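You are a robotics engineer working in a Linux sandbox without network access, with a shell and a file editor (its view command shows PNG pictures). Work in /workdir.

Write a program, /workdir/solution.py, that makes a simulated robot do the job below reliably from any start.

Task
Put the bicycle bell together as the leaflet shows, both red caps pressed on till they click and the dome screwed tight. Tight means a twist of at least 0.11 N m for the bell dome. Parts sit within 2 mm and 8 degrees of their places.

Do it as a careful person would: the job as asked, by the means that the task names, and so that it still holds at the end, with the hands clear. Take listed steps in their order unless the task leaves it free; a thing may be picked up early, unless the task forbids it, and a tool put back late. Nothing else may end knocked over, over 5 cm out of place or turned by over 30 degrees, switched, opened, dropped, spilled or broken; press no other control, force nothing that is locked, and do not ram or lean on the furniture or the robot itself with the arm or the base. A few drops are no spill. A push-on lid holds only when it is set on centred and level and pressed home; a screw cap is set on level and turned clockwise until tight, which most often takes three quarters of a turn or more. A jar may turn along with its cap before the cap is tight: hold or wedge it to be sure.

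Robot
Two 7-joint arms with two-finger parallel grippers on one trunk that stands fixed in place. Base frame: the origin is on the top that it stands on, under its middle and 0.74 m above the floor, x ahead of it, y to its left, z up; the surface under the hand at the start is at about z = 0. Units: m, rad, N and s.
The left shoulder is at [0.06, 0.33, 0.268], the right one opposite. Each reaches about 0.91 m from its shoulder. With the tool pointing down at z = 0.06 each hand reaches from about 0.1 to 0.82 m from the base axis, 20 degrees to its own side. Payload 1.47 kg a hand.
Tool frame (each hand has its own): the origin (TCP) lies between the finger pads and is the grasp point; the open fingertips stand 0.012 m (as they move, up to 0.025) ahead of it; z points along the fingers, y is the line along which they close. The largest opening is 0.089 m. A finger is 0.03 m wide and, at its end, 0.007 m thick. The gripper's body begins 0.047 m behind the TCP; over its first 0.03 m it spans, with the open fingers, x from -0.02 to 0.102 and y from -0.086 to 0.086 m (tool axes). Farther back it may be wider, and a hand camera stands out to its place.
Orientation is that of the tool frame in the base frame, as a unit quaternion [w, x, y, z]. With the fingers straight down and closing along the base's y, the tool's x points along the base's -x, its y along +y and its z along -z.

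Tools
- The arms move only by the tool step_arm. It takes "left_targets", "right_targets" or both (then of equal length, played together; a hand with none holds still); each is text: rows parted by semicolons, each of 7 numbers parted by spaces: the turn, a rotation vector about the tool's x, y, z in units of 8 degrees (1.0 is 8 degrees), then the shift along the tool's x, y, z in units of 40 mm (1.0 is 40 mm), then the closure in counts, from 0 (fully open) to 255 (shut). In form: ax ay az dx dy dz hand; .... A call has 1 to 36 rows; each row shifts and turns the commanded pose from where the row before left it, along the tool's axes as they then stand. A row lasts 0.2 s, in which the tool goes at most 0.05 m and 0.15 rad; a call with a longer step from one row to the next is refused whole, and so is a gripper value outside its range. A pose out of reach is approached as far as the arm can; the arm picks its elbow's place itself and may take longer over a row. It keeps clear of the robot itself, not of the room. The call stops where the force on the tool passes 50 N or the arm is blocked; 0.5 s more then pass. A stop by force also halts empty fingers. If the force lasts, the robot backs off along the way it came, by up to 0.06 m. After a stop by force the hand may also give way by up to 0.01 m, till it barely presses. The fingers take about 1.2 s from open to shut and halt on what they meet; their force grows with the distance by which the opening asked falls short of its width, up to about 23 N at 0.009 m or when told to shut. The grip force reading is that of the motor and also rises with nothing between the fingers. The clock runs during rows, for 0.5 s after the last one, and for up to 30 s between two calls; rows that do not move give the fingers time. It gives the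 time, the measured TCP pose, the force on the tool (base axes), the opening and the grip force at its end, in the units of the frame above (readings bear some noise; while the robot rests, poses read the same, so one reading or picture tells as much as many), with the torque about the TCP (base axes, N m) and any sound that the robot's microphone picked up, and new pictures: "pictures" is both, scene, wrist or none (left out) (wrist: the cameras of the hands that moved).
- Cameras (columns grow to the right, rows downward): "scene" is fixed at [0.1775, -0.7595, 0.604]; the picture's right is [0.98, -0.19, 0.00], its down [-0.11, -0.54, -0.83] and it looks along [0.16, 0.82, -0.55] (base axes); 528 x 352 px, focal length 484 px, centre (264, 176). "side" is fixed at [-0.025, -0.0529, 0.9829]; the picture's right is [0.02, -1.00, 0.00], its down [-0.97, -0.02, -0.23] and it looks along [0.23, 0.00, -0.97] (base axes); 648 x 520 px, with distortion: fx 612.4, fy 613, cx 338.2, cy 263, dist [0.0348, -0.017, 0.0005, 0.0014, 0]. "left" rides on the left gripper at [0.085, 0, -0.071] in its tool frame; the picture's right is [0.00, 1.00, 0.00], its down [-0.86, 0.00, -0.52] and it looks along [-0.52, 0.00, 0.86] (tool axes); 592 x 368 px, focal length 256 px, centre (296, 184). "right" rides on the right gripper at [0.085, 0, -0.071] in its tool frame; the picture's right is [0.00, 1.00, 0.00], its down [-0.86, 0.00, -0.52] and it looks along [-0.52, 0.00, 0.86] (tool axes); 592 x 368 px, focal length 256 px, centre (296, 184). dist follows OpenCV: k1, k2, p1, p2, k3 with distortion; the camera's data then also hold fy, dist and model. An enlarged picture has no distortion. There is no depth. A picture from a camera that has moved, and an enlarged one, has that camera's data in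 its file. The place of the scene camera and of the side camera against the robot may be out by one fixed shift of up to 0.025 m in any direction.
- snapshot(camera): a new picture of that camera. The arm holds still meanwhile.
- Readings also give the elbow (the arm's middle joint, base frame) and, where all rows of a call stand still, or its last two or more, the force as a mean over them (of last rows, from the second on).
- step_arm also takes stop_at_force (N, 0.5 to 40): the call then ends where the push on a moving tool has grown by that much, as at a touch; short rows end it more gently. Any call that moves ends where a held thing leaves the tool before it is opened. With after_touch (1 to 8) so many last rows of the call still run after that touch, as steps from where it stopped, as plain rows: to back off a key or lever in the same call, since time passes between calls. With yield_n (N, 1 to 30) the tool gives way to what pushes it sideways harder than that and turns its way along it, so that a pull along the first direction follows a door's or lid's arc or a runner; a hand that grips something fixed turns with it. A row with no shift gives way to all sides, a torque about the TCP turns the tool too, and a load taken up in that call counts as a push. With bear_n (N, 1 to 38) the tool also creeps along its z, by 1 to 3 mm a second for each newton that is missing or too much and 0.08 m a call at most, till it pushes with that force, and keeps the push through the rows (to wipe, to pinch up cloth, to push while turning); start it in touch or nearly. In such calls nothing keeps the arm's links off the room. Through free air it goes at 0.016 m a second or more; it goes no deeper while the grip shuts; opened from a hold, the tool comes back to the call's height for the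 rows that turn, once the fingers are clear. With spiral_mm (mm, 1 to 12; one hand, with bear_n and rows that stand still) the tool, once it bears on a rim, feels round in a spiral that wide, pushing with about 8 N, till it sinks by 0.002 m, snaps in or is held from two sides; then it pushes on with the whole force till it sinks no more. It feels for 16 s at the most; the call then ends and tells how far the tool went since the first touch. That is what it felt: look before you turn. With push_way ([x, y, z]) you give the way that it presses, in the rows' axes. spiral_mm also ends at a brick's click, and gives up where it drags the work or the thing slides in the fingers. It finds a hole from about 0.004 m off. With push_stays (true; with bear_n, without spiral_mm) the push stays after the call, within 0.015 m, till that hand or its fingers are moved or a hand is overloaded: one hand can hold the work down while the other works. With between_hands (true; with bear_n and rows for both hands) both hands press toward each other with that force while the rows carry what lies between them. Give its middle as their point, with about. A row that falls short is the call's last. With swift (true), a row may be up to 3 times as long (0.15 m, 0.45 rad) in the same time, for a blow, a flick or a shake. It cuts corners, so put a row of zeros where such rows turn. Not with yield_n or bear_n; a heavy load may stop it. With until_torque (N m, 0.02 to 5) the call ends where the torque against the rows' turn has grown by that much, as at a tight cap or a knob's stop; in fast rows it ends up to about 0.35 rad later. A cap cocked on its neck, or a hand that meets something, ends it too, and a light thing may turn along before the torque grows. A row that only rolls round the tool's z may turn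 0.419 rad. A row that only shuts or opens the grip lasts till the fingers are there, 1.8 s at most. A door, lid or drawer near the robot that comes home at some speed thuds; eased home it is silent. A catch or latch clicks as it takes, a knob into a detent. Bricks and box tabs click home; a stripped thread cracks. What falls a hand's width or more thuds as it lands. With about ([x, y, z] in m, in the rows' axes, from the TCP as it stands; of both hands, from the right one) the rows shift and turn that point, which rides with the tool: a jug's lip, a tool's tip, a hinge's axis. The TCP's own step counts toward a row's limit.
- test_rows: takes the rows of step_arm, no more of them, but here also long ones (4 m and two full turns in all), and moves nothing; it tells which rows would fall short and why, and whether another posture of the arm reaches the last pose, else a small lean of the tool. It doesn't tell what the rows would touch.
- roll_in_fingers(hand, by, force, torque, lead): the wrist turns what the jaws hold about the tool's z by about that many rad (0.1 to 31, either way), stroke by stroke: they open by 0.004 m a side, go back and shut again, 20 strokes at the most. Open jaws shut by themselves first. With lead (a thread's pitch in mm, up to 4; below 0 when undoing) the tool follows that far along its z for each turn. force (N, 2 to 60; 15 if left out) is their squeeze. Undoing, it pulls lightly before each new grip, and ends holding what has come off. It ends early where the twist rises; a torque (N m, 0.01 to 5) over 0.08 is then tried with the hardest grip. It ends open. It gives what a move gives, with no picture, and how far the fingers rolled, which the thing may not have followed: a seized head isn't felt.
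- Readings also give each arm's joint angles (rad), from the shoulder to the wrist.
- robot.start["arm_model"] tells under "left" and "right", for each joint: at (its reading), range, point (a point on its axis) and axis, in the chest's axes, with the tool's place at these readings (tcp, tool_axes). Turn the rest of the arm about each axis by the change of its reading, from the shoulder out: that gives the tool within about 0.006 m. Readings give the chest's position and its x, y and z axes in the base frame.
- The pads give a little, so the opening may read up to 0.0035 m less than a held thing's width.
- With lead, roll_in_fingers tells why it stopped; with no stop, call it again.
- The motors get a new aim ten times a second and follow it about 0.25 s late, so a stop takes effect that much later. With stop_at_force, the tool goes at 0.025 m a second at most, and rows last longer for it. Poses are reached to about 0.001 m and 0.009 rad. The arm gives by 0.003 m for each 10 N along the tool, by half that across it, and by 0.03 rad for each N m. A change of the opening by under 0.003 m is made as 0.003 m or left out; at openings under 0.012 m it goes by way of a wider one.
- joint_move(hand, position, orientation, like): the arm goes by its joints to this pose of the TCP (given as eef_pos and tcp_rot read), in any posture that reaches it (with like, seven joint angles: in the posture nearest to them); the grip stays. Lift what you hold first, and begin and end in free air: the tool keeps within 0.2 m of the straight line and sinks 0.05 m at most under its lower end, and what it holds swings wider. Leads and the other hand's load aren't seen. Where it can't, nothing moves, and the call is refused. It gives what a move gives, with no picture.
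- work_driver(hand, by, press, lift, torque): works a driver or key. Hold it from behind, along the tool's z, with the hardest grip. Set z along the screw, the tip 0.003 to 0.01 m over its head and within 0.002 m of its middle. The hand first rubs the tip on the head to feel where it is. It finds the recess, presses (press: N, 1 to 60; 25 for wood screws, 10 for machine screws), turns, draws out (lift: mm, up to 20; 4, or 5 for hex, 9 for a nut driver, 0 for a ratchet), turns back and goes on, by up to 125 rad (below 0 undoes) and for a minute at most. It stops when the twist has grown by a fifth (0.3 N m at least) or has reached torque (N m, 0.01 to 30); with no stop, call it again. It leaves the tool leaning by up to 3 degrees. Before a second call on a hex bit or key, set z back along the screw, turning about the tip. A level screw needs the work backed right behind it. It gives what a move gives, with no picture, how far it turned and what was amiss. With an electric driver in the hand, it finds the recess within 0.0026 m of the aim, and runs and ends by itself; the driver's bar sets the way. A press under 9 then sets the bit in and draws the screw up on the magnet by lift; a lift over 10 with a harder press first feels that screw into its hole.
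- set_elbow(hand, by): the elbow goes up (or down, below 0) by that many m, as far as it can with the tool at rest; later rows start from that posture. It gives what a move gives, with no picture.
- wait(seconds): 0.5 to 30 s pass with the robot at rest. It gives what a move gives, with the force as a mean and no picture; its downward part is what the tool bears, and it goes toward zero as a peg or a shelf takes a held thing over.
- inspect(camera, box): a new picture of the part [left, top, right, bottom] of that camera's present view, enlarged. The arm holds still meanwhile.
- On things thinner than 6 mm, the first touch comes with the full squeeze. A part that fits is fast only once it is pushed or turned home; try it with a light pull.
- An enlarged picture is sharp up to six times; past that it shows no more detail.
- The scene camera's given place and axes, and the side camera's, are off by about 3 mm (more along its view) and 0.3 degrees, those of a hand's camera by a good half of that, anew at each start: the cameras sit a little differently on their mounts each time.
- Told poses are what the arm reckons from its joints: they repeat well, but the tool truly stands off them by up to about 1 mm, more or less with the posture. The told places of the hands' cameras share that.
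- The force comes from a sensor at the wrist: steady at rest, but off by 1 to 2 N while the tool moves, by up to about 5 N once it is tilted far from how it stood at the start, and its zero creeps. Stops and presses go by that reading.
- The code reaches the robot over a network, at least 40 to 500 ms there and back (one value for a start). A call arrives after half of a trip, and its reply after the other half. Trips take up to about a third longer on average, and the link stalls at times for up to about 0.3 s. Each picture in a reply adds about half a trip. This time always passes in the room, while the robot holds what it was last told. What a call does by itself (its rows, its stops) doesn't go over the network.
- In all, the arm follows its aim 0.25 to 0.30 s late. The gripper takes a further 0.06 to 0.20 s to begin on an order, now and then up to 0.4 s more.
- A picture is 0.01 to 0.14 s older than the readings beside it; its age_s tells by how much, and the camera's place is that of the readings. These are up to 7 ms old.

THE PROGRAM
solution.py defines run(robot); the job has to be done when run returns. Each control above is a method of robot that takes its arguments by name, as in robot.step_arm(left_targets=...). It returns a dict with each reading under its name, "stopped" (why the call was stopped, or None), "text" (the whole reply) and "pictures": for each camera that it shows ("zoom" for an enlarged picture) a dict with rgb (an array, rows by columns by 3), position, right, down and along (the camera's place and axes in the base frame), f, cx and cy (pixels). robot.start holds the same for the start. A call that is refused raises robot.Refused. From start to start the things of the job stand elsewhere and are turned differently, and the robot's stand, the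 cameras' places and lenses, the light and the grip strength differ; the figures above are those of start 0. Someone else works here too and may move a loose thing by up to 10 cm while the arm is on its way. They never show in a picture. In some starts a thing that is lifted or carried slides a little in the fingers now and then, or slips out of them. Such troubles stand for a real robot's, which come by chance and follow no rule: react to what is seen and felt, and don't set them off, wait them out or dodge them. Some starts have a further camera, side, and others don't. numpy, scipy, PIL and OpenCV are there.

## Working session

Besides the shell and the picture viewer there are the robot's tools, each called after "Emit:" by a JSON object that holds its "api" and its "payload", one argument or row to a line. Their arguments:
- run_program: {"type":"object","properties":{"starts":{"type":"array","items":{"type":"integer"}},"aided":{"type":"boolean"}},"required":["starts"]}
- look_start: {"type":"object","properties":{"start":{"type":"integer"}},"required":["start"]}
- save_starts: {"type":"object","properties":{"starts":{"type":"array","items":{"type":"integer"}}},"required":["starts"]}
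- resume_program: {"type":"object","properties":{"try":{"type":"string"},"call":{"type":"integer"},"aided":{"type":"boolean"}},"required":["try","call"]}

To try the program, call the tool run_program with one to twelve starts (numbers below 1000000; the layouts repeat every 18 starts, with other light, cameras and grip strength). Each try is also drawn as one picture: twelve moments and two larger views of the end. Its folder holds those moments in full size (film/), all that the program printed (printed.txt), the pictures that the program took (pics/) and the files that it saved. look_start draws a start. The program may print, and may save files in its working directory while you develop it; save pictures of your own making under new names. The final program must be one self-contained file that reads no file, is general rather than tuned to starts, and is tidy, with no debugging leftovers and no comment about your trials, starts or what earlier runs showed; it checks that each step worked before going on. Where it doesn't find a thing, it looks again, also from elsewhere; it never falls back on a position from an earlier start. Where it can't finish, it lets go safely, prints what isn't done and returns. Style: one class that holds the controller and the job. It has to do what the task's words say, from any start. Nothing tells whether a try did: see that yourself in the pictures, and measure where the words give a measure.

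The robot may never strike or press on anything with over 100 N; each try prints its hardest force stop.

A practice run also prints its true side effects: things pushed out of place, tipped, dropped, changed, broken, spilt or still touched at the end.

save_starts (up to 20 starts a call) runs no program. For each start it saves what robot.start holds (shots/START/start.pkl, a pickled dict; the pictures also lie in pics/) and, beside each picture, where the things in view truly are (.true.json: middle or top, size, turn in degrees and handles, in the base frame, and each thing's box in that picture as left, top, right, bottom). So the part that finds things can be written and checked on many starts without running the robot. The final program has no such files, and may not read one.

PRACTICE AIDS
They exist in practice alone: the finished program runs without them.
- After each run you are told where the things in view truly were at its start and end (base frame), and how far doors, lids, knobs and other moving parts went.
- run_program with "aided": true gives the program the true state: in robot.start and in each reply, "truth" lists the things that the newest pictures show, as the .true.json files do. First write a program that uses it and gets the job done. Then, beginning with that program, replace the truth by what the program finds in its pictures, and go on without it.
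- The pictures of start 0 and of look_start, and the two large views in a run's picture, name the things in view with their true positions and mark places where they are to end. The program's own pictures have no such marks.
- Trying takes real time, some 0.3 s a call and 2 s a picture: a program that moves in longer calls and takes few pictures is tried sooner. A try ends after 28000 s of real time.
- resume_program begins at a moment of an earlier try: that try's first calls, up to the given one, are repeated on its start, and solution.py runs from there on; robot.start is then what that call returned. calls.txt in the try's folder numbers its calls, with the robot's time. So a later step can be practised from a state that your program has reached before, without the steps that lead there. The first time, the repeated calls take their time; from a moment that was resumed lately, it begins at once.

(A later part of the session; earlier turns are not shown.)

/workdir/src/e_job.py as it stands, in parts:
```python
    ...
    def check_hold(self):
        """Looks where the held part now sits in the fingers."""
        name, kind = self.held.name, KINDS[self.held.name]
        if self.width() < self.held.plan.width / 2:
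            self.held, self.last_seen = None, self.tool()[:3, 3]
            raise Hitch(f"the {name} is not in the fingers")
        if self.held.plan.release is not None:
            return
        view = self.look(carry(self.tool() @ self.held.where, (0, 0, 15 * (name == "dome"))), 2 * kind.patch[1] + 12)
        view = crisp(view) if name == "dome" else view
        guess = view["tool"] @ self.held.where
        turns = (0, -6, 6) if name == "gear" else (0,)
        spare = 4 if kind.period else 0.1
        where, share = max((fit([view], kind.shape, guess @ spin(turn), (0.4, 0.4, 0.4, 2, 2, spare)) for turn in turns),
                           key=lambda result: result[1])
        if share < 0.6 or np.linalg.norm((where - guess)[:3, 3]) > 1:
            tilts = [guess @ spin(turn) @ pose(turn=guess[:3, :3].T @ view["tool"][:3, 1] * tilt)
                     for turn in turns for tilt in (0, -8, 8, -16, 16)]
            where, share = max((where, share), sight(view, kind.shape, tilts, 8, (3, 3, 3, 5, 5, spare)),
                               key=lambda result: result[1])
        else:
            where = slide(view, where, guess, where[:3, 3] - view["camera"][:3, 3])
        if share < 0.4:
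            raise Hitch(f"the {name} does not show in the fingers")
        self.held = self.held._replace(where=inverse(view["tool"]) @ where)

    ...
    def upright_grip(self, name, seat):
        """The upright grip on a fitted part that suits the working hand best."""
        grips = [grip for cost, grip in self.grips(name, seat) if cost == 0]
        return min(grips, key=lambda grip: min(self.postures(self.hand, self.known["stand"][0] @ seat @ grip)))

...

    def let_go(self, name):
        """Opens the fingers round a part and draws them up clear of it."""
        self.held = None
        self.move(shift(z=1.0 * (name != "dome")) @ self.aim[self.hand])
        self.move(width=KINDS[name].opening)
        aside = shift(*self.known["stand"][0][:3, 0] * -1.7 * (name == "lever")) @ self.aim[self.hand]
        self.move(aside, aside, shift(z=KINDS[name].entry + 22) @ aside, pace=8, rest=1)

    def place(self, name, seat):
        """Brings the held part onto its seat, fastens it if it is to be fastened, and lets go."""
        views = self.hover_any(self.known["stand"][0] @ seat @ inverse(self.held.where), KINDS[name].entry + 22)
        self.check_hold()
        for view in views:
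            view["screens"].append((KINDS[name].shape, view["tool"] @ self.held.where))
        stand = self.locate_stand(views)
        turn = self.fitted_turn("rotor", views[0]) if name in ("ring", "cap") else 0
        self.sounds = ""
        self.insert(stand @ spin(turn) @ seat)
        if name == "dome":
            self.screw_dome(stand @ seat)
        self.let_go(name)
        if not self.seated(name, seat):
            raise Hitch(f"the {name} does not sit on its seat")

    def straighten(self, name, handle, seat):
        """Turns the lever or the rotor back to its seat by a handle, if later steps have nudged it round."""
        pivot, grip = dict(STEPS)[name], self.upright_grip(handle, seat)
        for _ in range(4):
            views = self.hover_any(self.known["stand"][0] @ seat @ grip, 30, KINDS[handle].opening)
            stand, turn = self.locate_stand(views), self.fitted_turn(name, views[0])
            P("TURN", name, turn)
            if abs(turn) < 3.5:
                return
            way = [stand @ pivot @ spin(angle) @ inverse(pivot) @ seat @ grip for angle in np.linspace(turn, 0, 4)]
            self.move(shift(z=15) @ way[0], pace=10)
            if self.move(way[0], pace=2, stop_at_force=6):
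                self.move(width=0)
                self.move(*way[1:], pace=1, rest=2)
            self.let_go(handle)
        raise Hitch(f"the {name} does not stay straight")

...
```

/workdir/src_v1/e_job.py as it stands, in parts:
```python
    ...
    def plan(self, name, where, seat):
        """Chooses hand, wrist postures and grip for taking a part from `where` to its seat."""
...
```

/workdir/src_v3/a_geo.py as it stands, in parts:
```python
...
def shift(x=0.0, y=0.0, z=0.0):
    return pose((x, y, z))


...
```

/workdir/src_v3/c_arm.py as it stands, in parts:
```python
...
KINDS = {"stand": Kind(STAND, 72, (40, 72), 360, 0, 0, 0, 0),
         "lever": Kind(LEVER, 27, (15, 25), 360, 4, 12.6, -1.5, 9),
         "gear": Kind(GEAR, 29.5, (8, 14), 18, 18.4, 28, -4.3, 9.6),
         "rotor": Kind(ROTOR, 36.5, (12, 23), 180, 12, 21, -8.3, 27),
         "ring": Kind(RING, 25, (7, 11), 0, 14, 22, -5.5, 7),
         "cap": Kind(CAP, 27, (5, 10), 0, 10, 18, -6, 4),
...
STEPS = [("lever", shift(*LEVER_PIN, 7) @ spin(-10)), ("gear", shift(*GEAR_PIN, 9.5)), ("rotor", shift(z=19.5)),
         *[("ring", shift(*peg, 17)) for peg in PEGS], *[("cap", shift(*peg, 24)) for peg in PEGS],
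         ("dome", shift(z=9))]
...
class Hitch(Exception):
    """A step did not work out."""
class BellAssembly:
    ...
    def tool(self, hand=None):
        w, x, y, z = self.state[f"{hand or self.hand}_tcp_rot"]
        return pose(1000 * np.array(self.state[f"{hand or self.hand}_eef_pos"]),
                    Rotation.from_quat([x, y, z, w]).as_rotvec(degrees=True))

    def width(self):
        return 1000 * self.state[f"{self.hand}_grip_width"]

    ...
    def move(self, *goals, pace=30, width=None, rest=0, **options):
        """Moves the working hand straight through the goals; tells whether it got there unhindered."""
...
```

View /workdir/v/a.png

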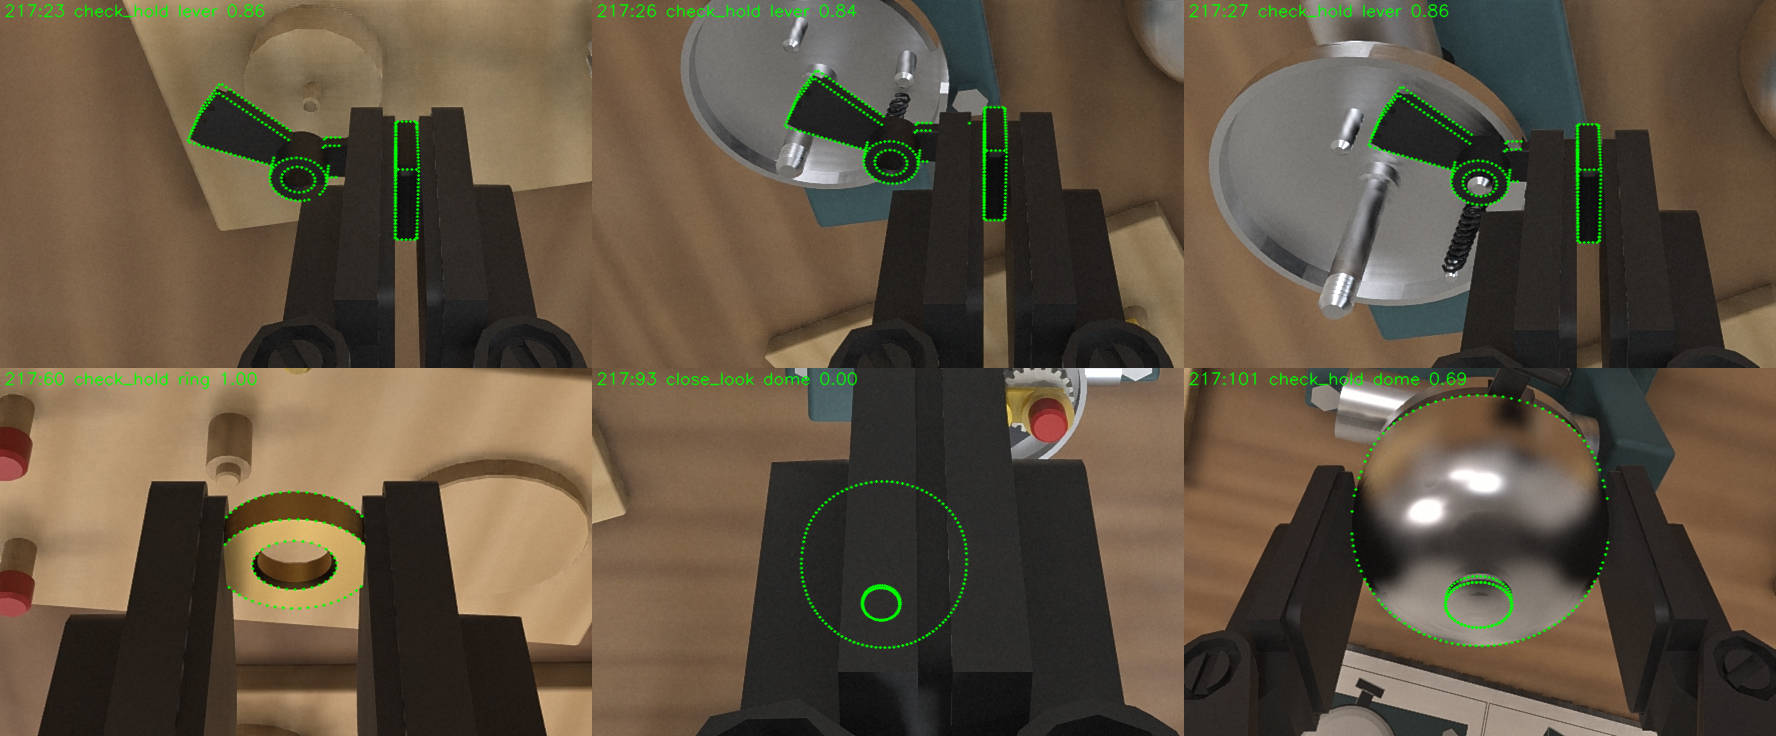

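```bash
cd /workdir; python3 - <<'E'
p='src/e_job.py'; s=open(p).read()
s=s.replace('''        if self.width() < self.held.plan.width / 2:
            self.held, self.last_seen = None, self.tool()[:3, 3]
            raise Hitch(f"the {name} is not in the fingers")
''','''        if self.width() < self.held.plan.width / 2:
            self.held, self.last_seen = None, self.tool()[:3, 3]
            if self.width() > 2:
                self.move(width=kind.opening)
            raise Hitch(f"the {name} is not in the fingers")
''')
s=s.replace('''    def let_go(self, name):
        """Opens the fingers round a part and draws them up clear of it."""
        self.held = None
        self.move(shift(z=1.0 * (name != "dome")) @ self.aim[self.hand])
        self.move(width=KINDS[name].opening)
        aside = shift(*self.known["stand"][0][:3, 0] * -1.7 * (name == "lever")) @ self.aim[self.hand]
        self.move(aside, aside, shift(z=KINDS[name].entry + 22) @ aside, pace=8, rest=1)
''','''    def let_go(self, name, lift=0):
        """Opens the fingers round a part, after a lift that gives them room, and draws them up clear of it."""
        self.held = None
        self.move(shift(z=lift) @ self.aim[self.hand], rest=1)
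        self.move(width=KINDS[name].opening)
        self.move(shift(z=KINDS[name].entry + 22) @ self.aim[self.hand], pace=8, rest=1)
''')
s=s.replace('''        self.let_go(name)
        if not self.seated''','''        self.let_go(name, {"lever": 3.5, "dome": 0}.get(name, 1))
        if not self.seated''')
s=s.replace('''        pivot, grip = dict(STEPS)[name], self.upright_grip(handle, seat)
''','''        pivot, grip = dict(STEPS)[name], shift(z=3.5 * (name == "lever")) @ self.upright_grip(handle, seat)
''')
open(p,'w').write(s)
p='dev/dbg.py'; s=open(p).read()
s=s.replace("""re.sub(r'(left|right) joints allow.*?\\]', '', snd)""","""re.sub(r'(left|right) joints allow.*?\\]|stops so far: \\d+, the hardest at \\d+ N$', '', snd.strip())""")
open(p,'w').write(s)
E
grep -n "tips\|\"lever\": Kind" src_v2/c_arm.py | head -3; grep -n -A8 "def let_go" src_v2/e_job.py; dev/mk2.sh dev/dbg.py
```

```text
9:# period: its turn of symmetry; width, opening: jaws on it and round it; tips: where the
10:# fingertips hold it, above its origin; entry: how far it slides down its pin.
11:Kind = namedtuple("Kind", "shape rest patch period width opening tips entry")
235:    def let_go(self, name):
236-        """Opens the fingers round a part and draws them up clear of it."""
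237-        self.held = None
238-        self.move(shift(z=1.0 * (name != "dome")) @ self.aim[self.hand])
239-        self.move(width=KINDS[name].opening)
240-        self.move(shift(z=KINDS[name].entry + 22) @ self.aim[self.hand], pace=8, rest=1)
241-
242-    def place(self, name, seat):
243-        """Brings the held part onto its seat, fastens it if it is to be fastened, and lets go."""
```

Emit:
{"api": "run_program", "payload": {
  "starts": [203,205,206,229,301,302,303,304]
}}

```text
start 203: the program ran to its end; ended at 646 s after 456 calls; force stops 0; side effects: none; picture: runs/030_start203/film.png
truly, at the start (base frame, m): thumb lever middle [0.245, 0.079, 0.027], turned -101.0 degrees; white gear middle [0.185, 0.094, 0.025], turned -101.0 degrees; yellow striker rotor middle [0.138, 0.103, 0.029], turned -101.0 degrees; brass striker ring middle [0.224, -0.182, 0.024], turned -92.0 degrees; brass striker ring middle [0.223, -0.234, 0.024], turned -92.0 degrees; red peg cap middle [0.178, -0.181, 0.024], turned -92.0 degrees; red peg cap middle [0.177, -0.233, 0.024], turned -92.0 degrees; bell dome middle [0.35, 0.013, 0.015], turned -156.0 degrees; bell leaflet middle [0.536, -0.158, 0.133], turned -90.0 degrees; rusty sprocket middle [0.293, -0.372, 0.026], turned -90.0 degrees; black sprocket middle [0.217, -0.336, 0.026], turned -90.0 degrees; dome board middle [0.239, -0.209, 0.013], turned -92.0 degrees; gold sprocket middle [0.217, -0.412, 0.026], turned -90.0 degrees; red knurled ring middle [0.293, -0.452, 0.026], turned -90.0 degrees; sprocket board middle [0.255, -0.412, 0.014], turned -90.0 degrees
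truly, at the end (base frame, m): thumb lever middle [0.212, -0.064, 0.079], turned -91.0 degrees; white gear middle [0.235, -0.074, 0.077], turned -161.0 degrees; yellow striker rotor middle [0.235, -0.06, 0.084], turned -88.0 degrees; brass striker ring middle [0.235, -0.045, 0.087], turned -91.0 degrees; brass striker ring middle [0.236, -0.075, 0.087], turned -162.0 degrees; red peg cap middle [0.235, -0.045, 0.093], turned 7.0 degrees; red peg cap middle [0.236, -0.076, 0.093], turned -117.0 degrees; bell dome middle [0.235, -0.06, 0.094], turned 161.0 degrees
The bell is put together.

start 205: the program ran to its end; ended at 764 s after 421 calls; force stops 0; side effects: none; picture: runs/030_start205/film.png
truly, at the start (base frame, m): thumb lever middle [0.291, 0.131, 0.027], turned -69.0 degrees; white gear middle [0.233, 0.111, 0.025], turned -69.0 degrees; yellow striker rotor middle [0.188, 0.094, 0.029], turned -69.0 degrees; brass striker ring middle [0.248, -0.193, 0.024], turned -93.0 degrees; brass striker ring middle [0.246, -0.245, 0.024], turned -93.0 degrees; red peg cap middle [0.202, -0.191, 0.024], turned -93.0 degrees; red peg cap middle [0.2, -0.243, 0.024], turned -93.0 degrees; bell dome middle [0.081, -0.164, 0.015], turned -27.0 degrees; bell leaflet middle [0.515, 0.009, 0.133], turned -101.0 degrees; dome board middle [0.263, -0.22, 0.013], turned -93.0 degrees; rusty sprocket middle [0.293, -0.372, 0.026], turned -90.0 degrees; black sprocket middle [0.217, -0.336, 0.026], turned -90.0 degrees; gear board middle [0.244, 0.116, 0.014], turned -69.0 degrees; gold sprocket middle [0.217, -0.412, 0.026], turned -90.0 degrees; red knurled ring middle [0.293, -0.452, 0.026], turned -90.0 degrees; sprocket board middle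 [0.255, -0.412, 0.014], turned -90.0 degrees
truly, at the end (base frame, m): thumb lever middle [0.212, -0.064, 0.079], turned -90.0 degrees; white gear middle [0.235, -0.074, 0.077], turned -162.0 degrees; yellow striker rotor middle [0.235, -0.06, 0.084], turned -91.0 degrees; brass striker ring middle [0.235, -0.044, 0.087], turned -51.0 degrees; brass striker ring middle [0.235, -0.074, 0.087], turned 169.0 degrees; red peg cap middle [0.235, -0.044, 0.093], turned 2.0 degrees; red peg cap middle [0.235, -0.075, 0.093], turned -49.0 degrees; bell dome middle [0.235, -0.06, 0.094], turned -92.0 degrees
The bell is put together.

start 206: the program ran to its end; ended at 266 s after 187 calls; force stops 0; side effects: bell striker is still touched; picture: runs/030_start206/film.png
truly, at the start (base frame, m): thumb lever middle [0.272, 0.08, 0.027], turned -105.0 degrees; white gear middle [0.214, 0.098, 0.025], turned -105.0 degrees; yellow striker rotor middle [0.167, 0.111, 0.029], turned -105.0 degrees; brass striker ring middle [0.255, -0.161, 0.024], turned -67.0 degrees; brass striker ring middle [0.276, -0.209, 0.024], turned -67.0 degrees; red peg cap middle [0.213, -0.179, 0.024], turned -67.0 degrees; red peg cap middle [0.233, -0.227, 0.024], turned -67.0 degrees; bell dome middle [0.066, -0.088, 0.015], turned -78.0 degrees; rusty sprocket middle [0.293, -0.372, 0.026], turned -90.0 degrees; dome board middle [0.28, -0.179, 0.013], turned -67.0 degrees; black sprocket middle [0.217, -0.336, 0.026], turned -90.0 degrees; red knurled ring middle [0.293, -0.452, 0.026], turned -90.0 degrees; sprocket board middle [0.255, -0.412, 0.014], turned -90.0 degrees; gold sprocket middle [0.217, -0.412, 0.026], turned -90.0 degrees; bell leaflet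 middle [0.545, 0.011, 0.133], turned -79.0 degrees; new silver sprocket middle [0.217, -0.488, 0.026], turned -90.0 degrees
truly, at the end (base frame, m): thumb lever middle [0.212, -0.064, 0.079], turned -89.0 degrees; white gear middle [0.235, -0.074, 0.077], turned -161.0 degrees; yellow striker rotor middle [0.257, 0.0, 0.586], turned -101.0 degrees; brass striker ring middle [0.255, -0.161, 0.024], turned -67.0 degrees; brass striker ring middle [0.276, -0.209, 0.024], turned -67.0 degrees; red peg cap middle [0.213, -0.179, 0.024], turned -67.0 degrees; red peg cap middle [0.233, -0.227, 0.024], turned -67.0 degrees; bell dome middle [0.066, -0.088, 0.015], turned -78.0 degrees
Hitch: the rotor has slipped out of the fingers.
Hitch: the rotor cannot be set down.
Hitch: the rotor cannot be set down.
Hitch: the rotor cannot be set down.
Hitch: the rotor cannot be set down.
Hitch: the rotor cannot be set down.
Hitch: the rotor cannot be set down.
Hitch: the rotor cannot be set down.
Hitch: the rotor cannot be set down.
Hitch: the rotor cannot be set down.
Hitch: the rotor cannot be set down.
Hitch: the rotor cannot be set down.
Hitch: the rotor cannot be set down.
Hitch: the rotor cannot be set down.
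Stopped: the rotor could not be fitted. Not done: rotor, ring, ring, cap, cap, dome.

start 229: the program ran to its end; ended at 712 s after 408 calls; force stops 0; side effects: none; picture: runs/030_start229/film.png
truly, at the start (base frame, m): thumb lever middle [0.293, 0.657, 0.027], turned -71.0 degrees; white gear middle [0.234, 0.639, 0.025], turned -71.0 degrees; yellow striker rotor middle [0.188, 0.624, 0.029], turned -71.0 degrees; brass striker ring middle [0.27, 0.359, 0.024], turned -84.0 degrees; brass striker ring middle [0.276, 0.307, 0.024], turned -84.0 degrees; red peg cap middle [0.224, 0.354, 0.024], turned -84.0 degrees; red peg cap middle [0.23, 0.302, 0.024], turned -84.0 degrees; bell dome middle [0.13, 0.455, 0.015], turned -179.0 degrees; cassette leaflet middle [0.504, -0.07, 0.133], turned -90.0 degrees; red knurled ring middle [0.293, 0.098, 0.026], turned -90.0 degrees; gear board middle [0.245, 0.643, 0.014], turned -71.0 degrees; rusty sprocket middle [0.293, 0.178, 0.026], turned -90.0 degrees; new silver sprocket middle [0.217, 0.062, 0.026], turned -90.0 degrees; sprocket board middle [0.255, 0.138, 0.014], turned -90.0 degrees; gold sprocket middle [0.217, 0.138, 0.026], turned -90.0 degrees; black sprocket middle [0.217, 0.214, 0.026], turned -90.0 degrees
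truly, at the end (base frame, m): thumb lever middle [0.212, 0.486, 0.079], turned -90.0 degrees; white gear middle [0.235, 0.476, 0.077], turned -162.0 degrees; yellow striker rotor middle [0.235, 0.49, 0.084], turned -88.0 degrees; brass striker ring middle [0.234, 0.507, 0.087], turned -34.0 degrees; brass striker ring middle [0.236, 0.475, 0.087], turned -86.0 degrees; red peg cap middle [0.235, 0.506, 0.093], turned 63.0 degrees; red peg cap middle [0.235, 0.475, 0.093], turned -109.0 degrees; bell dome middle [0.235, 0.49, 0.094], turned -51.0 degrees
The bell is put together.

start 301: the program ran to its end; ended at 691 s after 440 calls; force stops 0; side effects: none; picture: runs/030_start301/film.png
truly, at the start (base frame, m): thumb lever middle [0.292, 0.657, 0.027], turned -71.0 degrees; white gear middle [0.233, 0.639, 0.025], turned -71.0 degrees; yellow striker rotor middle [0.188, 0.624, 0.029], turned -71.0 degrees; brass striker ring middle [0.27, 0.359, 0.024], turned -84.0 degrees; brass striker ring middle [0.275, 0.308, 0.024], turned -84.0 degrees; red peg cap middle [0.224, 0.354, 0.024], turned -84.0 degrees; red peg cap middle [0.23, 0.303, 0.024], turned -84.0 degrees; bell dome middle [0.13, 0.456, 0.015], turned -179.0 degrees; cassette leaflet middle [0.504, -0.07, 0.133], turned -90.0 degrees; red knurled ring middle [0.293, 0.098, 0.026], turned -90.0 degrees; rusty sprocket middle [0.293, 0.178, 0.026], turned -90.0 degrees; new silver sprocket middle [0.217, 0.062, 0.026], turned -90.0 degrees; gold sprocket middle [0.217, 0.138, 0.026], turned -90.0 degrees; sprocket board middle [0.255, 0.138, 0.014], turned -90.0 degrees; black sprocket middle [0.217, 0.214, 0.026], turned -90.0 degrees; gear board middle [0.245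, 0.643, 0.014], turned -71.0 degrees
truly, at the end (base frame, m): thumb lever middle [0.212, 0.486, 0.079], turned -88.0 degrees; white gear middle [0.235, 0.476, 0.077], turned -162.0 degrees; yellow striker rotor middle [0.235, 0.49, 0.084], turned -89.0 degrees; brass striker ring middle [0.234, 0.505, 0.087], turned -35.0 degrees; brass striker ring middle [0.235, 0.475, 0.087], turned -80.0 degrees; red peg cap middle [0.234, 0.506, 0.093], turned 65.0 degrees; red peg cap middle [0.235, 0.475, 0.093], turned -109.0 degrees; bell dome middle [0.235, 0.49, 0.094], turned -52.0 degrees
The bell is put together.

start 302: the program ran to its end; ended at 926 s after 472 calls; force stops 0; side effects: none; picture: runs/030_start302/film.png
truly, at the start (base frame, m): thumb lever middle [0.238, 0.603, 0.027], turned -121.0 degrees; white gear middle [0.186, 0.636, 0.025], turned -121.0 degrees; yellow striker rotor middle [0.145, 0.66, 0.029], turned -121.0 degrees; brass striker ring middle [0.267, 0.331, 0.024], turned -75.0 degrees; brass striker ring middle [0.281, 0.281, 0.024], turned -75.0 degrees; red peg cap middle [0.223, 0.319, 0.024], turned -75.0 degrees; red peg cap middle [0.236, 0.269, 0.024], turned -75.0 degrees; bell dome middle [0.144, 0.46, 0.015], turned 98.0 degrees; cassette leaflet middle [0.504, -0.12, 0.133], turned -90.0 degrees; red knurled ring middle [0.293, 0.048, 0.026], turned -90.0 degrees; rusty sprocket middle [0.293, 0.128, 0.026], turned -90.0 degrees; new silver sprocket middle [0.217, 0.012, 0.026], turned -90.0 degrees; gold sprocket middle [0.217, 0.088, 0.026], turned -90.0 degrees; sprocket board middle [0.255, 0.088, 0.014], turned -90.0 degrees; black sprocket middle [0.217, 0.164, 0.026], turned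 -90.0 degrees; gear board middle [0.196, 0.63, 0.014], turned -121.0 degrees
truly, at the end (base frame, m): thumb lever middle [0.212, 0.436, 0.079], turned -89.0 degrees; white gear middle [0.235, 0.426, 0.077], turned -161.0 degrees; yellow striker rotor middle [0.235, 0.44, 0.084], turned -89.0 degrees; brass striker ring middle [0.235, 0.456, 0.087], turned -21.0 degrees; brass striker ring middle [0.236, 0.426, 0.087], turned 0.0 degrees; red peg cap middle [0.234, 0.456, 0.093], turned 145.0 degrees; red peg cap middle [0.235, 0.425, 0.093], turned -101.0 degrees; bell dome middle [0.235, 0.44, 0.094], turned 9.0 degrees
Hitch: the dome has slipped out of the fingers.
Hitch: the dome has slipped out of the fingers.
The bell is put together.

start 303: the program ran to its end; ended at 610 s after 422 calls; force stops 0; side effects: none; picture: runs/030_start303/film.png
truly, at the start (base frame, m): thumb lever middle [0.284, 0.18, 0.027], turned -84.0 degrees; white gear middle [0.223, 0.176, 0.025], turned -84.0 degrees; yellow striker rotor middle [0.175, 0.172, 0.029], turned -84.0 degrees; brass striker ring middle [0.287, -0.102, 0.024], turned -91.0 degrees; brass striker ring middle [0.285, -0.154, 0.024], turned -91.0 degrees; red peg cap middle [0.241, -0.101, 0.024], turned -91.0 degrees; red peg cap middle [0.24, -0.153, 0.024], turned -91.0 degrees; bell dome middle [0.39, -0.021, 0.015], turned 170.0 degrees; bell leaflet middle [0.548, 0.017, 0.133], turned -92.0 degrees; gear board middle [0.234, 0.178, 0.014], turned -84.0 degrees; dome board middle [0.302, -0.129, 0.013], turned -91.0 degrees; rusty sprocket middle [0.293, -0.272, 0.026], turned -90.0 degrees; black sprocket middle [0.217, -0.236, 0.026], turned -90.0 degrees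; red knurled ring middle [0.293, -0.352, 0.026], turned -90.0 degrees; gold sprocket middle [0.217, -0.312, 0.026], turned -90.0 degrees; sprocket board middle [0.255, -0.312, 0.014], turned -90.0 degrees
truly, at the end (base frame, m): thumb lever middle [0.212, 0.036, 0.079], turned -90.0 degrees; white gear middle [0.235, 0.026, 0.077], turned -162.0 degrees; yellow striker rotor middle [0.235, 0.04, 0.084], turned 91.0 degrees; brass striker ring middle [0.236, 0.025, 0.087], turned -115.0 degrees; brass striker ring middle [0.236, 0.056, 0.087], turned -88.0 degrees; red peg cap middle [0.235, 0.056, 0.093], turned -109.0 degrees; red peg cap middle [0.236, 0.025, 0.093], turned -110.0 degrees; bell dome middle [0.235, 0.04, 0.094], turned -110.0 degrees
The bell is put together.

start 304: the program ran to its end; ended at 776 s after 433 calls; force stops 0; side effects: none; picture: runs/030_start304/film.png
truly, at the start (base frame, m): thumb lever middle [0.327, 0.109, 0.027], turned -95.0 degrees; white gear middle [0.266, 0.116, 0.025], turned -95.0 degrees; yellow striker rotor middle [0.218, 0.12, 0.029], turned -95.0 degrees; brass striker ring middle [0.176, -0.172, 0.024], turned -104.0 degrees; brass striker ring middle [0.163, -0.222, 0.024], turned -104.0 degrees; red peg cap middle [0.131, -0.16, 0.024], turned -104.0 degrees; red peg cap middle [0.119, -0.211, 0.024], turned -104.0 degrees; bell dome middle [0.329, 0.002, 0.015], turned -153.0 degrees; bell leaflet middle [0.53, -0.029, 0.133], turned -93.0 degrees; rusty sprocket middle [0.293, -0.372, 0.026], turned -90.0 degrees; gear board middle [0.278, 0.115, 0.014], turned -95.0 degrees; black sprocket middle [0.217, -0.336, 0.026], turned -90.0 degrees; red knurled ring middle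 [0.293, -0.452, 0.026], turned -90.0 degrees; gold sprocket middle [0.217, -0.412, 0.026], turned -90.0 degrees; sprocket board middle [0.255, -0.412, 0.014], turned -90.0 degrees; dome board middle [0.185, -0.201, 0.013], turned -104.0 degrees
truly, at the end (base frame, m): thumb lever middle [0.212, -0.064, 0.079], turned -90.0 degrees; white gear middle [0.235, -0.074, 0.077], turned -162.0 degrees; yellow striker rotor middle [0.235, -0.06, 0.084], turned -90.0 degrees; brass striker ring middle [0.235, -0.045, 0.087], turned -7.0 degrees; brass striker ring middle [0.235, -0.076, 0.087], turned -62.0 degrees; red peg cap middle [0.235, -0.044, 0.093], turned -33.0 degrees; red peg cap middle [0.235, -0.075, 0.093], turned -86.0 degrees; bell dome middle [0.235, -0.06, 0.094], turned -171.0 degrees
The bell is put together.
```

```bash
cd /workdir; python3 dev/summ.py 30 | cut -c1-330; n=$(grep -n "^HITCH" runs/030_start206/trace.txt | head -1 | cut -d: -f1); sed -n "$((n-8)),$((n+42))p" runs/030_start206/trace.txt | cut -c1-230
```

```text
start203 tries [1, 5, 2, 1, 1, 1, 1, 1] snap ['-15.4', '-9.2'] [] Tz ['0.16', '0.15', '0.18', '0.17', '0.19'] 
    minq {'lever': 0.65} seat [] turn [7, 9, 2, -1] refused 0 noreach 0 press [] []
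start205 tries [1, 2, 2, 1, 1, 1, 1, 1] snap ['-12.6', '-12.8'] [] Tz ['0.15', '0.16', '0.18', '0.19', '0.21'] 
    minq {'stand': 0.59} seat [] turn [10, -1, 0] refused 0 noreach 0 press [] []
start206 tries [2, 3, -1] snap [] [] Tz  
    minq {} seat [] turn [] refused 28 noreach 0 press [] ['the rotor has slipped out of the fingers', 'the rotor cannot be set down', 'the rotor cannot be set down', 'the rotor cannot be set down', 'the rotor cannot be set down', 'the rotor cannot be set down', 'the rotor cannot be set down', 'the rotor cannot be set down', 'th
start229 tries [1, 1, 2, 1, 1, 1, 1, 1] snap ['-11.5', '-6.3'] [] Tz ['0.14', '0.15', '0.15', '0.17', '0.20'] 
    minq {'stand': 0.57} seat [] turn [0, 1] refused 0 noreach 0 press [] []
start301 tries [1, 8, 2, 1, 1, 1, 1, 1] snap ['-5.7', '-15.8'] [] Tz ['0.13', '0.13', '0.15', '0.15', '0.18'] 
    minq {'stand': 0.59} seat [] turn [1, 1] refused 0 noreach 0 press [] []
start302 tries [1, 1, 2, 1, 1, 1, 1, 1] snap ['-15.', '-9.1'] [] Tz ['0.14', '0.15', '0.14', '0.16', '0.18'] 
    minq {'stand': 0.61} seat [] turn [1, 1] refused 1 noreach 0 press [] ['the dome has slipped out of the fingers', 'the dome has slipped out of the fingers']
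start303 tries [1, 1, 1, 1, 1, 1, 1, 1] snap ['-13.6', '-13.4'] [] Tz ['0.13', '0.13', '0.14', '0.11', '0.18'] 
    minq {'stand': 0.57} seat [] turn [-4, 2, 0] refused 0 noreach 0 press [] []
start304 tries [1, 1, 2, 1, 2, 1, 1, 1] snap ['-6.4', '-8.4'] [] Tz ['0.13', '0.14', '0.17', '0.17', '0.18'] 
    minq {'ring': 0.41} seat [('ring', '0.31')] turn [5, 1, 1] refused 0 noreach 0 press [] []
145 move r [167.8 110.6  71.2] 75 err [-0.   0.2  0.2] F [ 0.1  0.5 -0.2] Tz -0.01 w 21.3  
147 move r [167.8 110.6  51.2] 75 err [-0.4  0.2 -0.1] F [ 0.3  0.3 -0.4] Tz 0.00 w 21.3  
148 move r [167.9 110.6  51.1] 75 err [-0.4  0.  -0.5] F [ 0.1  0.2 -0.5] Tz 0.00 w 11.9  
150 move r [167.9 110.6  51.1] 75 err [-0.3  0.  -0.5] F [ 0.1  0.2 -0.6] Tz 0.00 w 11.9  
153 move r [167.8 110.6  71.2] 75 err [-0.1 -0.4  0.3] F [ 0.1 -0.1 -0. ] Tz 0.00 w 11.9  
   fit rotor v[41] at [167.55 110.67  54.26] yaw -15.3 tilt 0.2 q 0.85 d [ 0.06 -0.44  0.58 -0.39  0.05 -0.02]
155 move r [150.   42.8 146.9] 75 err [ 0.1 -0.1  0.3] F [0.3 0.1 0.1] Tz -0.01 w 11.9  
== place rotor [ -0.2   -0.01  16.55 127.25 127.13   0.51]
HITCH the rotor has slipped out of the fingers
160 swing r [ 300. -370.  520.] 0 err [-0.3  0.3 -0.1] F [ 0.2  0.2 -0.2] Tz 0.00 w 0.0 [ -9 -31   0  95   0 116  -9]  
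161 move l [300. 370. 520.] 0 err [ 0.1  0.1 -0. ] F [-0.2 -0.2  0.1] Tz 0.00 w 0.0  
163 swing l [340. 133. 320.] -0 err [-0.  -0.3  0.6] F [ 0.1 -0.4  0.1] Tz -0.01 w 0.0 [ 24 -36  12 136   0  69  34]  
184 move l [340.  33. 320.] -0 err [0.1 0.5 0.1] F [-0.3 -0.3 -0.1] Tz -0.01 w 0.0  
188 move l [340. 233. 320.] -0 err [-0.3 -0.2  0.1] F [-0.3 -0.2 -0.1] Tz -0.01 w 0.0  
   EXAMINE rotor [180.  38.  20.] v43-45 [161.83  38.13   1.56] yaw 94 tilt 89 low -4.4
== pick rotor
   plans 0 0.1s []
   relays 697 23.0s [(26.1, 'r', 0, 28, 'lean', 30, 55, 'tilt', 89, 25, 'fall', 23), (26.4, 'r', 0, 10, 'lean', 30, 40, 'tilt', 89, 19, 'fall', 23)]
216 swing l [300. 370. 520.] 0 err [-0.3 -0.  -0. ] F [-0.1 -0.2  0.3] Tz -0.01 w 0.0 [ -9 -31   0  95   0 116  -9]  
219 swing r [119.6  -8.5 190. ] 144 err [ 0.1 -0.6 -0. ] F [-0.4  0.8 -0.3] Tz -0.06 w 0.0 [ 22 -29  67 136   0  72 -62]  
220 move r [119.6  -8.5 145. ] 144 err [ 0.1 -0.1 -0.2] F [ 0.2  0.5 -0.3] Tz -0.04 w 36.7  
223 move r [171.1  28.3  60.6] 144 err [ 0.2 -0.   0. ] F [-0.1  0.4 -0.3] Tz -0.03 w 36.7  
   cross_sight rotor v[46, 47] at [161.93  39.31   4.35] yaw 31.7 tilt 94.0 q 0.83 d [-2.73 -1.29  0.17 -1.01  4.64 -1.21]
225 move r [168.7  28.6  48. ] 143 err [-0.4 -0.1  0.1] F [-0.2  0.9  0.2] Tz -0.07 w 36.7  
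229 move r [169.4  29.6  25.1] 143 err [-2.6  0.4 -3.9] F [-0.2  0.6 -0.7] Tz -0.08 w 37.1 [-29 -35 118 137   2  43 -56] FAIL  stopped in row 15 (right hand): touch
230 move r [169.2  29.3  31. ] 143 err [0.  0.1 0.2] F [ 0.3  0.8 -0.4] Tz -0.07 w 36.7  
231 move r [169.3  29.3  31. ] 143 err [0.1 0.1 0.3] F [ 0.   0.8 -0.5] Tz -0.07 w 26.2  
233 move r [169.3  29.3  31. ] 143 err [0.1 0.1 0.3] F [ 0.2  0.9 -0.4] Tz -0.08 w 26.2  
235 move r [168.7  28.6  48. ] 143 err [0.1 0.3 0.1] F [0.1 0.4 0.1] Tz -0.05 w 26.2  
237 move r [119.6  -8.5 145. ] 144 err [-0.3 -0.1 -0.2] F [-0.8  1.1 -0.1] Tz -0.08 w 26.2  
== SETDOWN rotor [252. 250.  29.] w 28 lean 55 tilt 25 fall 23
239 move r [170.   -8.4 190. ] 144 err [ 0.4 -0.2 -0.6] F [0.3 0.6 0.1] Tz -0.05 w 26.2  
   refused right [252. 250. 190.] 180 [-144.  -71. -124.   42.    0.  103. -107.] 1 it found no way there; nothing moved
241 move r [260.   -8.4 250. ] 144 err [-0.3  0.4 -0.4] F [ 0.   0.4 -0.1] Tz -0.04 w 26.2  
   refused right [252. 250. 190.] 180 [-144.  -71. -124.   42.    0.  103. -107.] 1 it found no way there; nothing moved
HITCH the rotor cannot be set down
242 move r [260.   -8.4 285. ] 144 err [ 0.2 -0.4  0.2] F [ 0.   0.6 -0.4] Tz -0.04 w 26.2  
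== SETDOWN rotor [252. 250.  29.] w 28 lean 55 tilt 25 fall 23
   refused right [252. 250. 190.] 180 [-144.  -71. -124.   42.    0.  103. -107.] 1 it found no way there; nothing moved
   refused right [252. 250. 190.] 180 [-144.  -71. -124.   42.    0.  103. -107.] 1 it found no way there; nothing moved
HITCH the rotor cannot be set down
244 move r [260.   -8.4 320. ] 144 err [ 0.4  0.  -0.4] F [ 0.3  0.6 -0.1] Tz -0.05 w 26.2  
== SETDOWN rotor [252. 250.  29.] w 28 lean 55 tilt 25 fall 23
   refused right [252. 250. 190.] 180 [-144.  -71. -124.   42.    0.  103. -107.] 1 it found no way there; nothing moved
   refused right [252. 250. 190.] 180 [-144.  -71. -124.   42.    0.  103. -107.] 1 it found no way there; nothing moved
HITCH the rotor cannot be set down
246 move r [260.   -8.4 355. ] 144 err [ 0.5 -0.1 -0. ] F [ 0.2  0.7 -0.2] Tz -0.05 w 26.2  
== SETDOWN rotor [252. 250.  29.] w 28 lean 55 tilt 25 fall 23
   refused right [252. 250. 190.] 180 [-144.  -71. -124.   42.    0.  103. -107.] 1 it found no way there; nothing moved
   refused right [252. 250. 190.] 180 [-144.  -71. -124.   42.    0.  103. -107.] 1 it found no way there; nothing moved
HITCH the rotor cannot be set down
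```

```bash
cd /workdir; t(){ awk "/^== place $2/{c++} c==${3:-1}" runs/030_start$1/trace.txt | grep -v "q 0\.[0-3]" | head -$4 | cut -c1-170 | sed 's/\[ *-\?[0-9]* *-\?[0-9]* *-\?[0-9]* *[0-9]* *-\?[0-9]* *-\?[0-9]* *-\?[0-9]*\] FAIL/FAIL/'; }; t 301 gear 1 42 | tail -37; echo; grep -A3 -B4 "SEATED ring.* 0.31" runs/030_start304/trace.txt | cut -c1-170; grep -B3 -A1 "^HITCH\|EXAMINE" runs/030_start302/trace.txt | cut -c1-150
```

```text
   fit gear v[31] at [235.09 475.27 112.95] yaw 0.2 tilt 0.3 q 0.85 d [ 0.01  0.01 -0.03  0.05 -0.17 -0.01]
   cross_sight stand v[29, 30] at [235.25 490.    71.1 ] yaw -0.3 tilt 0.0 q 0.73 d [ 0.47  0.4  -0.5   0.   -0.03 -0.43]
118 move l [237.2 469.8 112.6] -72 err [ 0.  -0.5 -0.1] F [-0.2  0.  -0.1] Tz -0.01 w 18.4  
120 move l [237.2 469.8  99.5] -72 err [ -0.1  -0.5 -10.2] F [-0.3  0.1 -0.3] Tz -0.01 w 18.4 FAIL  stopped in row 6 (left hand): tou
   fit gear v[32] at [236.12 475.72  90.68] yaw 0.2 tilt 0.2 q 0.77 d [ 0.01  0.01  0.03 -0.09  0.26 -0.02]
122 move l [237.2 469.8 112.7] -72 err [-0.1 -0.6 -0.3] F [-0.3 -0.2  0.3] Tz -0.01 w 18.4  
123 move l [236.8 470.6 112.5] -72 err [-0.3 -0.7 -0.5] F [-0.1  0.1 -0. ] Tz -0.01 w 18.4  
125 move l [236.8 470.6  99.4] -72 err [ -0.2  -1.1 -10.9] F [-0.2  0.  -0.4] Tz 0.00 w 18.4 FAIL  stopped in row 7 (left hand): touc
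   fit gear v[33] at [236.29 477.22  90.98] yaw 0.2 tilt 0.3 q 0.77 d [ 0.02 -0.05  0.1   0.21  0.26 -0.01]
126 move l [236.8 470.6 113.3] -72 err [-0.5  0.   0.3] F [-0.2 -0.1  0.1] Tz -0.01 w 18.4  
127 move l [237.3 468.9 112.5] -72 err [-0.  -0.3  0.5] F [-0.1  0.1 -0.4] Tz -0.01 w 18.4  
129 move l [237.3 468.9  99.4] -72 err [ 0.1 -0.5 -9.8] F [0.1 0.3 0.1] Tz 0.00 w 18.4 FAIL  stopped in row 7 (left hand): touch
   fit gear v[34] at [236.23 474.94  89.96] yaw 0.2 tilt 0.4 q 0.71 d [ 0.01 -0.02  0.07 -0.34 -0.06 -0.04]
131 move l [237.3 468.9 112.2] -72 err [-0.2 -0.7 -0.4] F [-0.1 -0.1 -0.1] Tz -0.01 w 18.4  
132 move l [236.1 469.4 112.5] -72 err [-0.3 -0.1  0.3] F [ 0.1 -0.1  0.1] Tz -0.01 w 18.4  
134 move l [236.1 469.4  99.4] -72 err [ -0.3  -0.7 -10.2] F [ 0.2  0.4 -0.5] Tz -0.01 w 18.4 FAIL  stopped in row 7 (left hand): tou
   fit gear v[35] at [235.4  475.75  90.5 ] yaw 0.3 tilt 0.3 q 0.75 d [ 0.01 -0.03  0.03 -0.17  0.21  0.12]
135 move l [236.2 469.3 112.6] -72 err [-0.1 -0.8 -0.4] F [ 0.   0.2 -0. ] Tz -0.01 w 18.4  
136 move l [237.8 469.9 112.5] -72 err [-0.4 -0.3 -0. ] F [-0.3  0.1 -0.2] Tz -0.01 w 18.4  
138 move l [237.8 469.9  99.4] -72 err [ -0.6  -1.2 -10.8] F [-0.4  0.2 -0.4] Tz -0.01 w 18.4 FAIL  stopped in row 7 (left hand): tou
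   fit gear v[36] at [236.91 476.3   91.  ] yaw 0.2 tilt 0.4 q 0.77 d [ 0.   -0.11  0.11 -0.02 -0.18 -0.06]
140 move l [237.7 469.9 113.2] -72 err [-0.5  0.2  0.3] F [-0.3  0.   0.1] Tz -0.01 w 18.4  
141 move l [235.9 470.2 112.5] -72 err [-0.9 -0.3  0.6] F [0.  0.2 0.1] Tz -0.02 w 18.4  
143 move l [235.9 470.2  99.4] -72 err [ -0.4  -0.9 -10.6] F [-0.  -0.  -0.4] Tz 0.00 w 18.4 FAIL  stopped in row 7 (left hand): touc
   fit gear v[37] at [234.91 476.82  91.18] yaw 0.2 tilt 0.2 q 0.81 d [ 0.05 -0.17  0.2   0.31  0.08  0.  ]
144 move l [235.9 470.2 113. ] -72 err [-0.3 -0.8 -0.3] F [-0.1 -0.  -0.3] Tz -0.01 w 18.4  
145 move l [237.6 470.8 112.5] -72 err [-0.5 -0.  -0.7] F [-0.2  0.2  0.1] Tz -0.02 w 18.4  
148 move l [237.6 470.8  99.4] -72 err [ -0.3  -0.3 -10.8] F [-0.   0.1 -0.6] Tz -0.01 w 18.4 FAIL  stopped in row 7 (left hand): tou
   fit gear v[38] at [236.16 476.98  91.09] yaw 0.3 tilt 0.4 q 0.78 d [ 0.04 -0.13  0.18 -0.28 -0.12  0.02]
149 move l [237.5 470.8 113.2] -72 err [-0.4  0.1 -0. ] F [ 0.1  0.  -0.1] Tz 0.00 w 18.4  
150 move l [236.5 468.4 112.4] -72 err [-0.  -0.8  0.4] F [-0.2  0.3 -0.1] Tz -0.01 w 18.4  
154 move l [236.5 468.4  99.3] -72 err [-0.2 -0.9 -1.9] F [ 0.4  1.6 -5.1] Tz -0.02 w 18.4  
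   fit gear v[39] at [235.75 474.91  82.1 ] yaw 0.2 tilt 0.7 q 0.79 d [ 0.06 -0.1   0.06 -0.08 -0.42 -0.11]
155 move l [236.5 468.4 100.4] -72 err [-0.3 -0.5 -0.9] F [ 0.  -0.8 -2.4] Tz 0.00 w 18.4  
157 move l [236.4 468.4 100.4] -72 err [-0.3 -0.8 -0.6] F [-0.4 -1.  -2.6] Tz -0.01 w 27.9  
159 move l [236.4 468.4 132. ] -72 err [ 0.1 -0.  -0.4] F [ 0.1  0.1 -0. ] Tz -0.01 w 28.6  
   sight gear v[40] at [235.52 475.22  81.35] yaw -0.1 tilt 0.1 q 0.79 d [ 0.28 -0.58  0.49 -0.    0.09  0.13]

308 move r [235.1 -65.5 111.4] 90 err [ 0.7 -0.   0.6] F [0.7 0.9 1.1] Tz -0.10 w 13.3  
309 move r [235.1 -65.5 111.4] 90 err [ 0.3 -0.  -0.1] F [0.6 1.  1.1] Tz -0.12 w 22.3  
311 move r [235.1 -65.5 140.4] 90 err [0.1 0.1 0.4] F [0.8 0.8 1.2] Tz -0.09 w 22.3  
   sight ring v[62] at [234.66 -77.25  84.85] yaw -0.1 tilt 0.5 q 0.31 d [ 0.19 -1.76 -3.57  0.5  -0.01  0.  ]
SEATED ring [ 0.19 -1.76 -3.57  0.5  -0.01  0.  ] 0.31
314 move r [235.1 -79.1 175. ] 90 err [-0.1 -0.   0.2] F [0.7 0.8 1.2] Tz -0.09 w 22.3  
   sight ring v[63] at [235.27 -76.77  87.44] yaw -0.1 tilt 0.2 q 0.87 d [ 0.79 -1.28 -0.98 -0.15  0.08 -0.  ]
SEATED ring [ 0.79 -1.28 -0.98 -0.15  0.08 -0.  ] 0.87
538 move l [143.7 460.   24.9] 159 err [  0.2   0.2 -10.3] F [-0.2  0.5 -0.6] Tz 0.01 w 68.4  
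540 move l [143.8 460.   24.9] 159 err [ -0.5   0.4 -13.5] F [  0.4  -0.9 -10. ] Tz 0.00 w 50.0  
542 move l [143.8 460.   24.9] 159 err [ -0.5   0.4 -13.5] F [  0.5  -1.  -10.2] Tz -0.09 w 50.0  
HITCH the dome has slipped out of the fingers
547 move l [144.2 460.2 140. ] 159 err [ 0.7 -0.4 -0. ] F [-0.1  0.5 -0.2] Tz 0.01 w 0.0  
--
562 swing l [340.  550.2 320. ] 0 err [ 0.1 -0.6 -0.1] F [ 0.5 -0.6 -0.3] Tz -0.02 w 0.0 [-25 -33 -14 134   0  69 -37]  
572 move l [340.  450.2 320. ] 0 err [-0.5  0.6  0.2] F [ 0.5 -0.6 -0.4] Tz -0.02 w 0.0  
577 move l [340.  650.2 320. ] 0 err [-0.4 -0.5  0.3] F [ 0.4 -0.5 -0.3] Tz -0.02 w 0.0  
   EXAMINE dome [145. 461.  20.] v89-91 [144.16 458.96  -2.72] yaw 0 tilt 4 low -4.6
== pick dome
--
616 move l [150.  458.6  27.6] 160 err [ -2.9  -0.3 -10.5] F [-0.2  0.9 -0.6] Tz -0.04 w 67.7  
618 move l [150.  458.6  27.6] 159 err [ -3.4  -0.1 -12.4] F [-2.1 -0.5 -6. ] Tz -0.04 w 50.7  
620 move l [150.  458.6  27.6] 159 err [ -3.4  -0.1 -12.4] F [-2.3 -0.5 -6. ] Tz -0.04 w 50.7  
HITCH the dome has slipped out of the fingers
624 move l [149.9 458.8 140. ] 160 err [ 0.5 -0.6 -0. ] F [-0.1  0.9 -0.5] Tz -0.04 w 0.0  
--
639 swing l [340.  548.8 320. ] 0 err [ 0.1 -0.1  0. ] F [ 0.6 -0.8 -0.2] Tz -0.03 w 0.0 [-25 -33 -14 134  -1  69 -37]  
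650 move l [340.  448.8 320. ] 0 err [0.1 0.1 0. ] F [ 0.5 -0.6 -0.3] Tz -0.03 w 0.0  
655 move l [340.  648.8 320. ] 0 err [ 0.4 -0.6 -0. ] F [ 0.2 -0.9 -0.1] Tz -0.04 w 0.0  
   EXAMINE dome [148. 467.  20.] v95-97 [149.09 465.48   0.74] yaw 0 tilt 3 low -0.7
== pick dome
```

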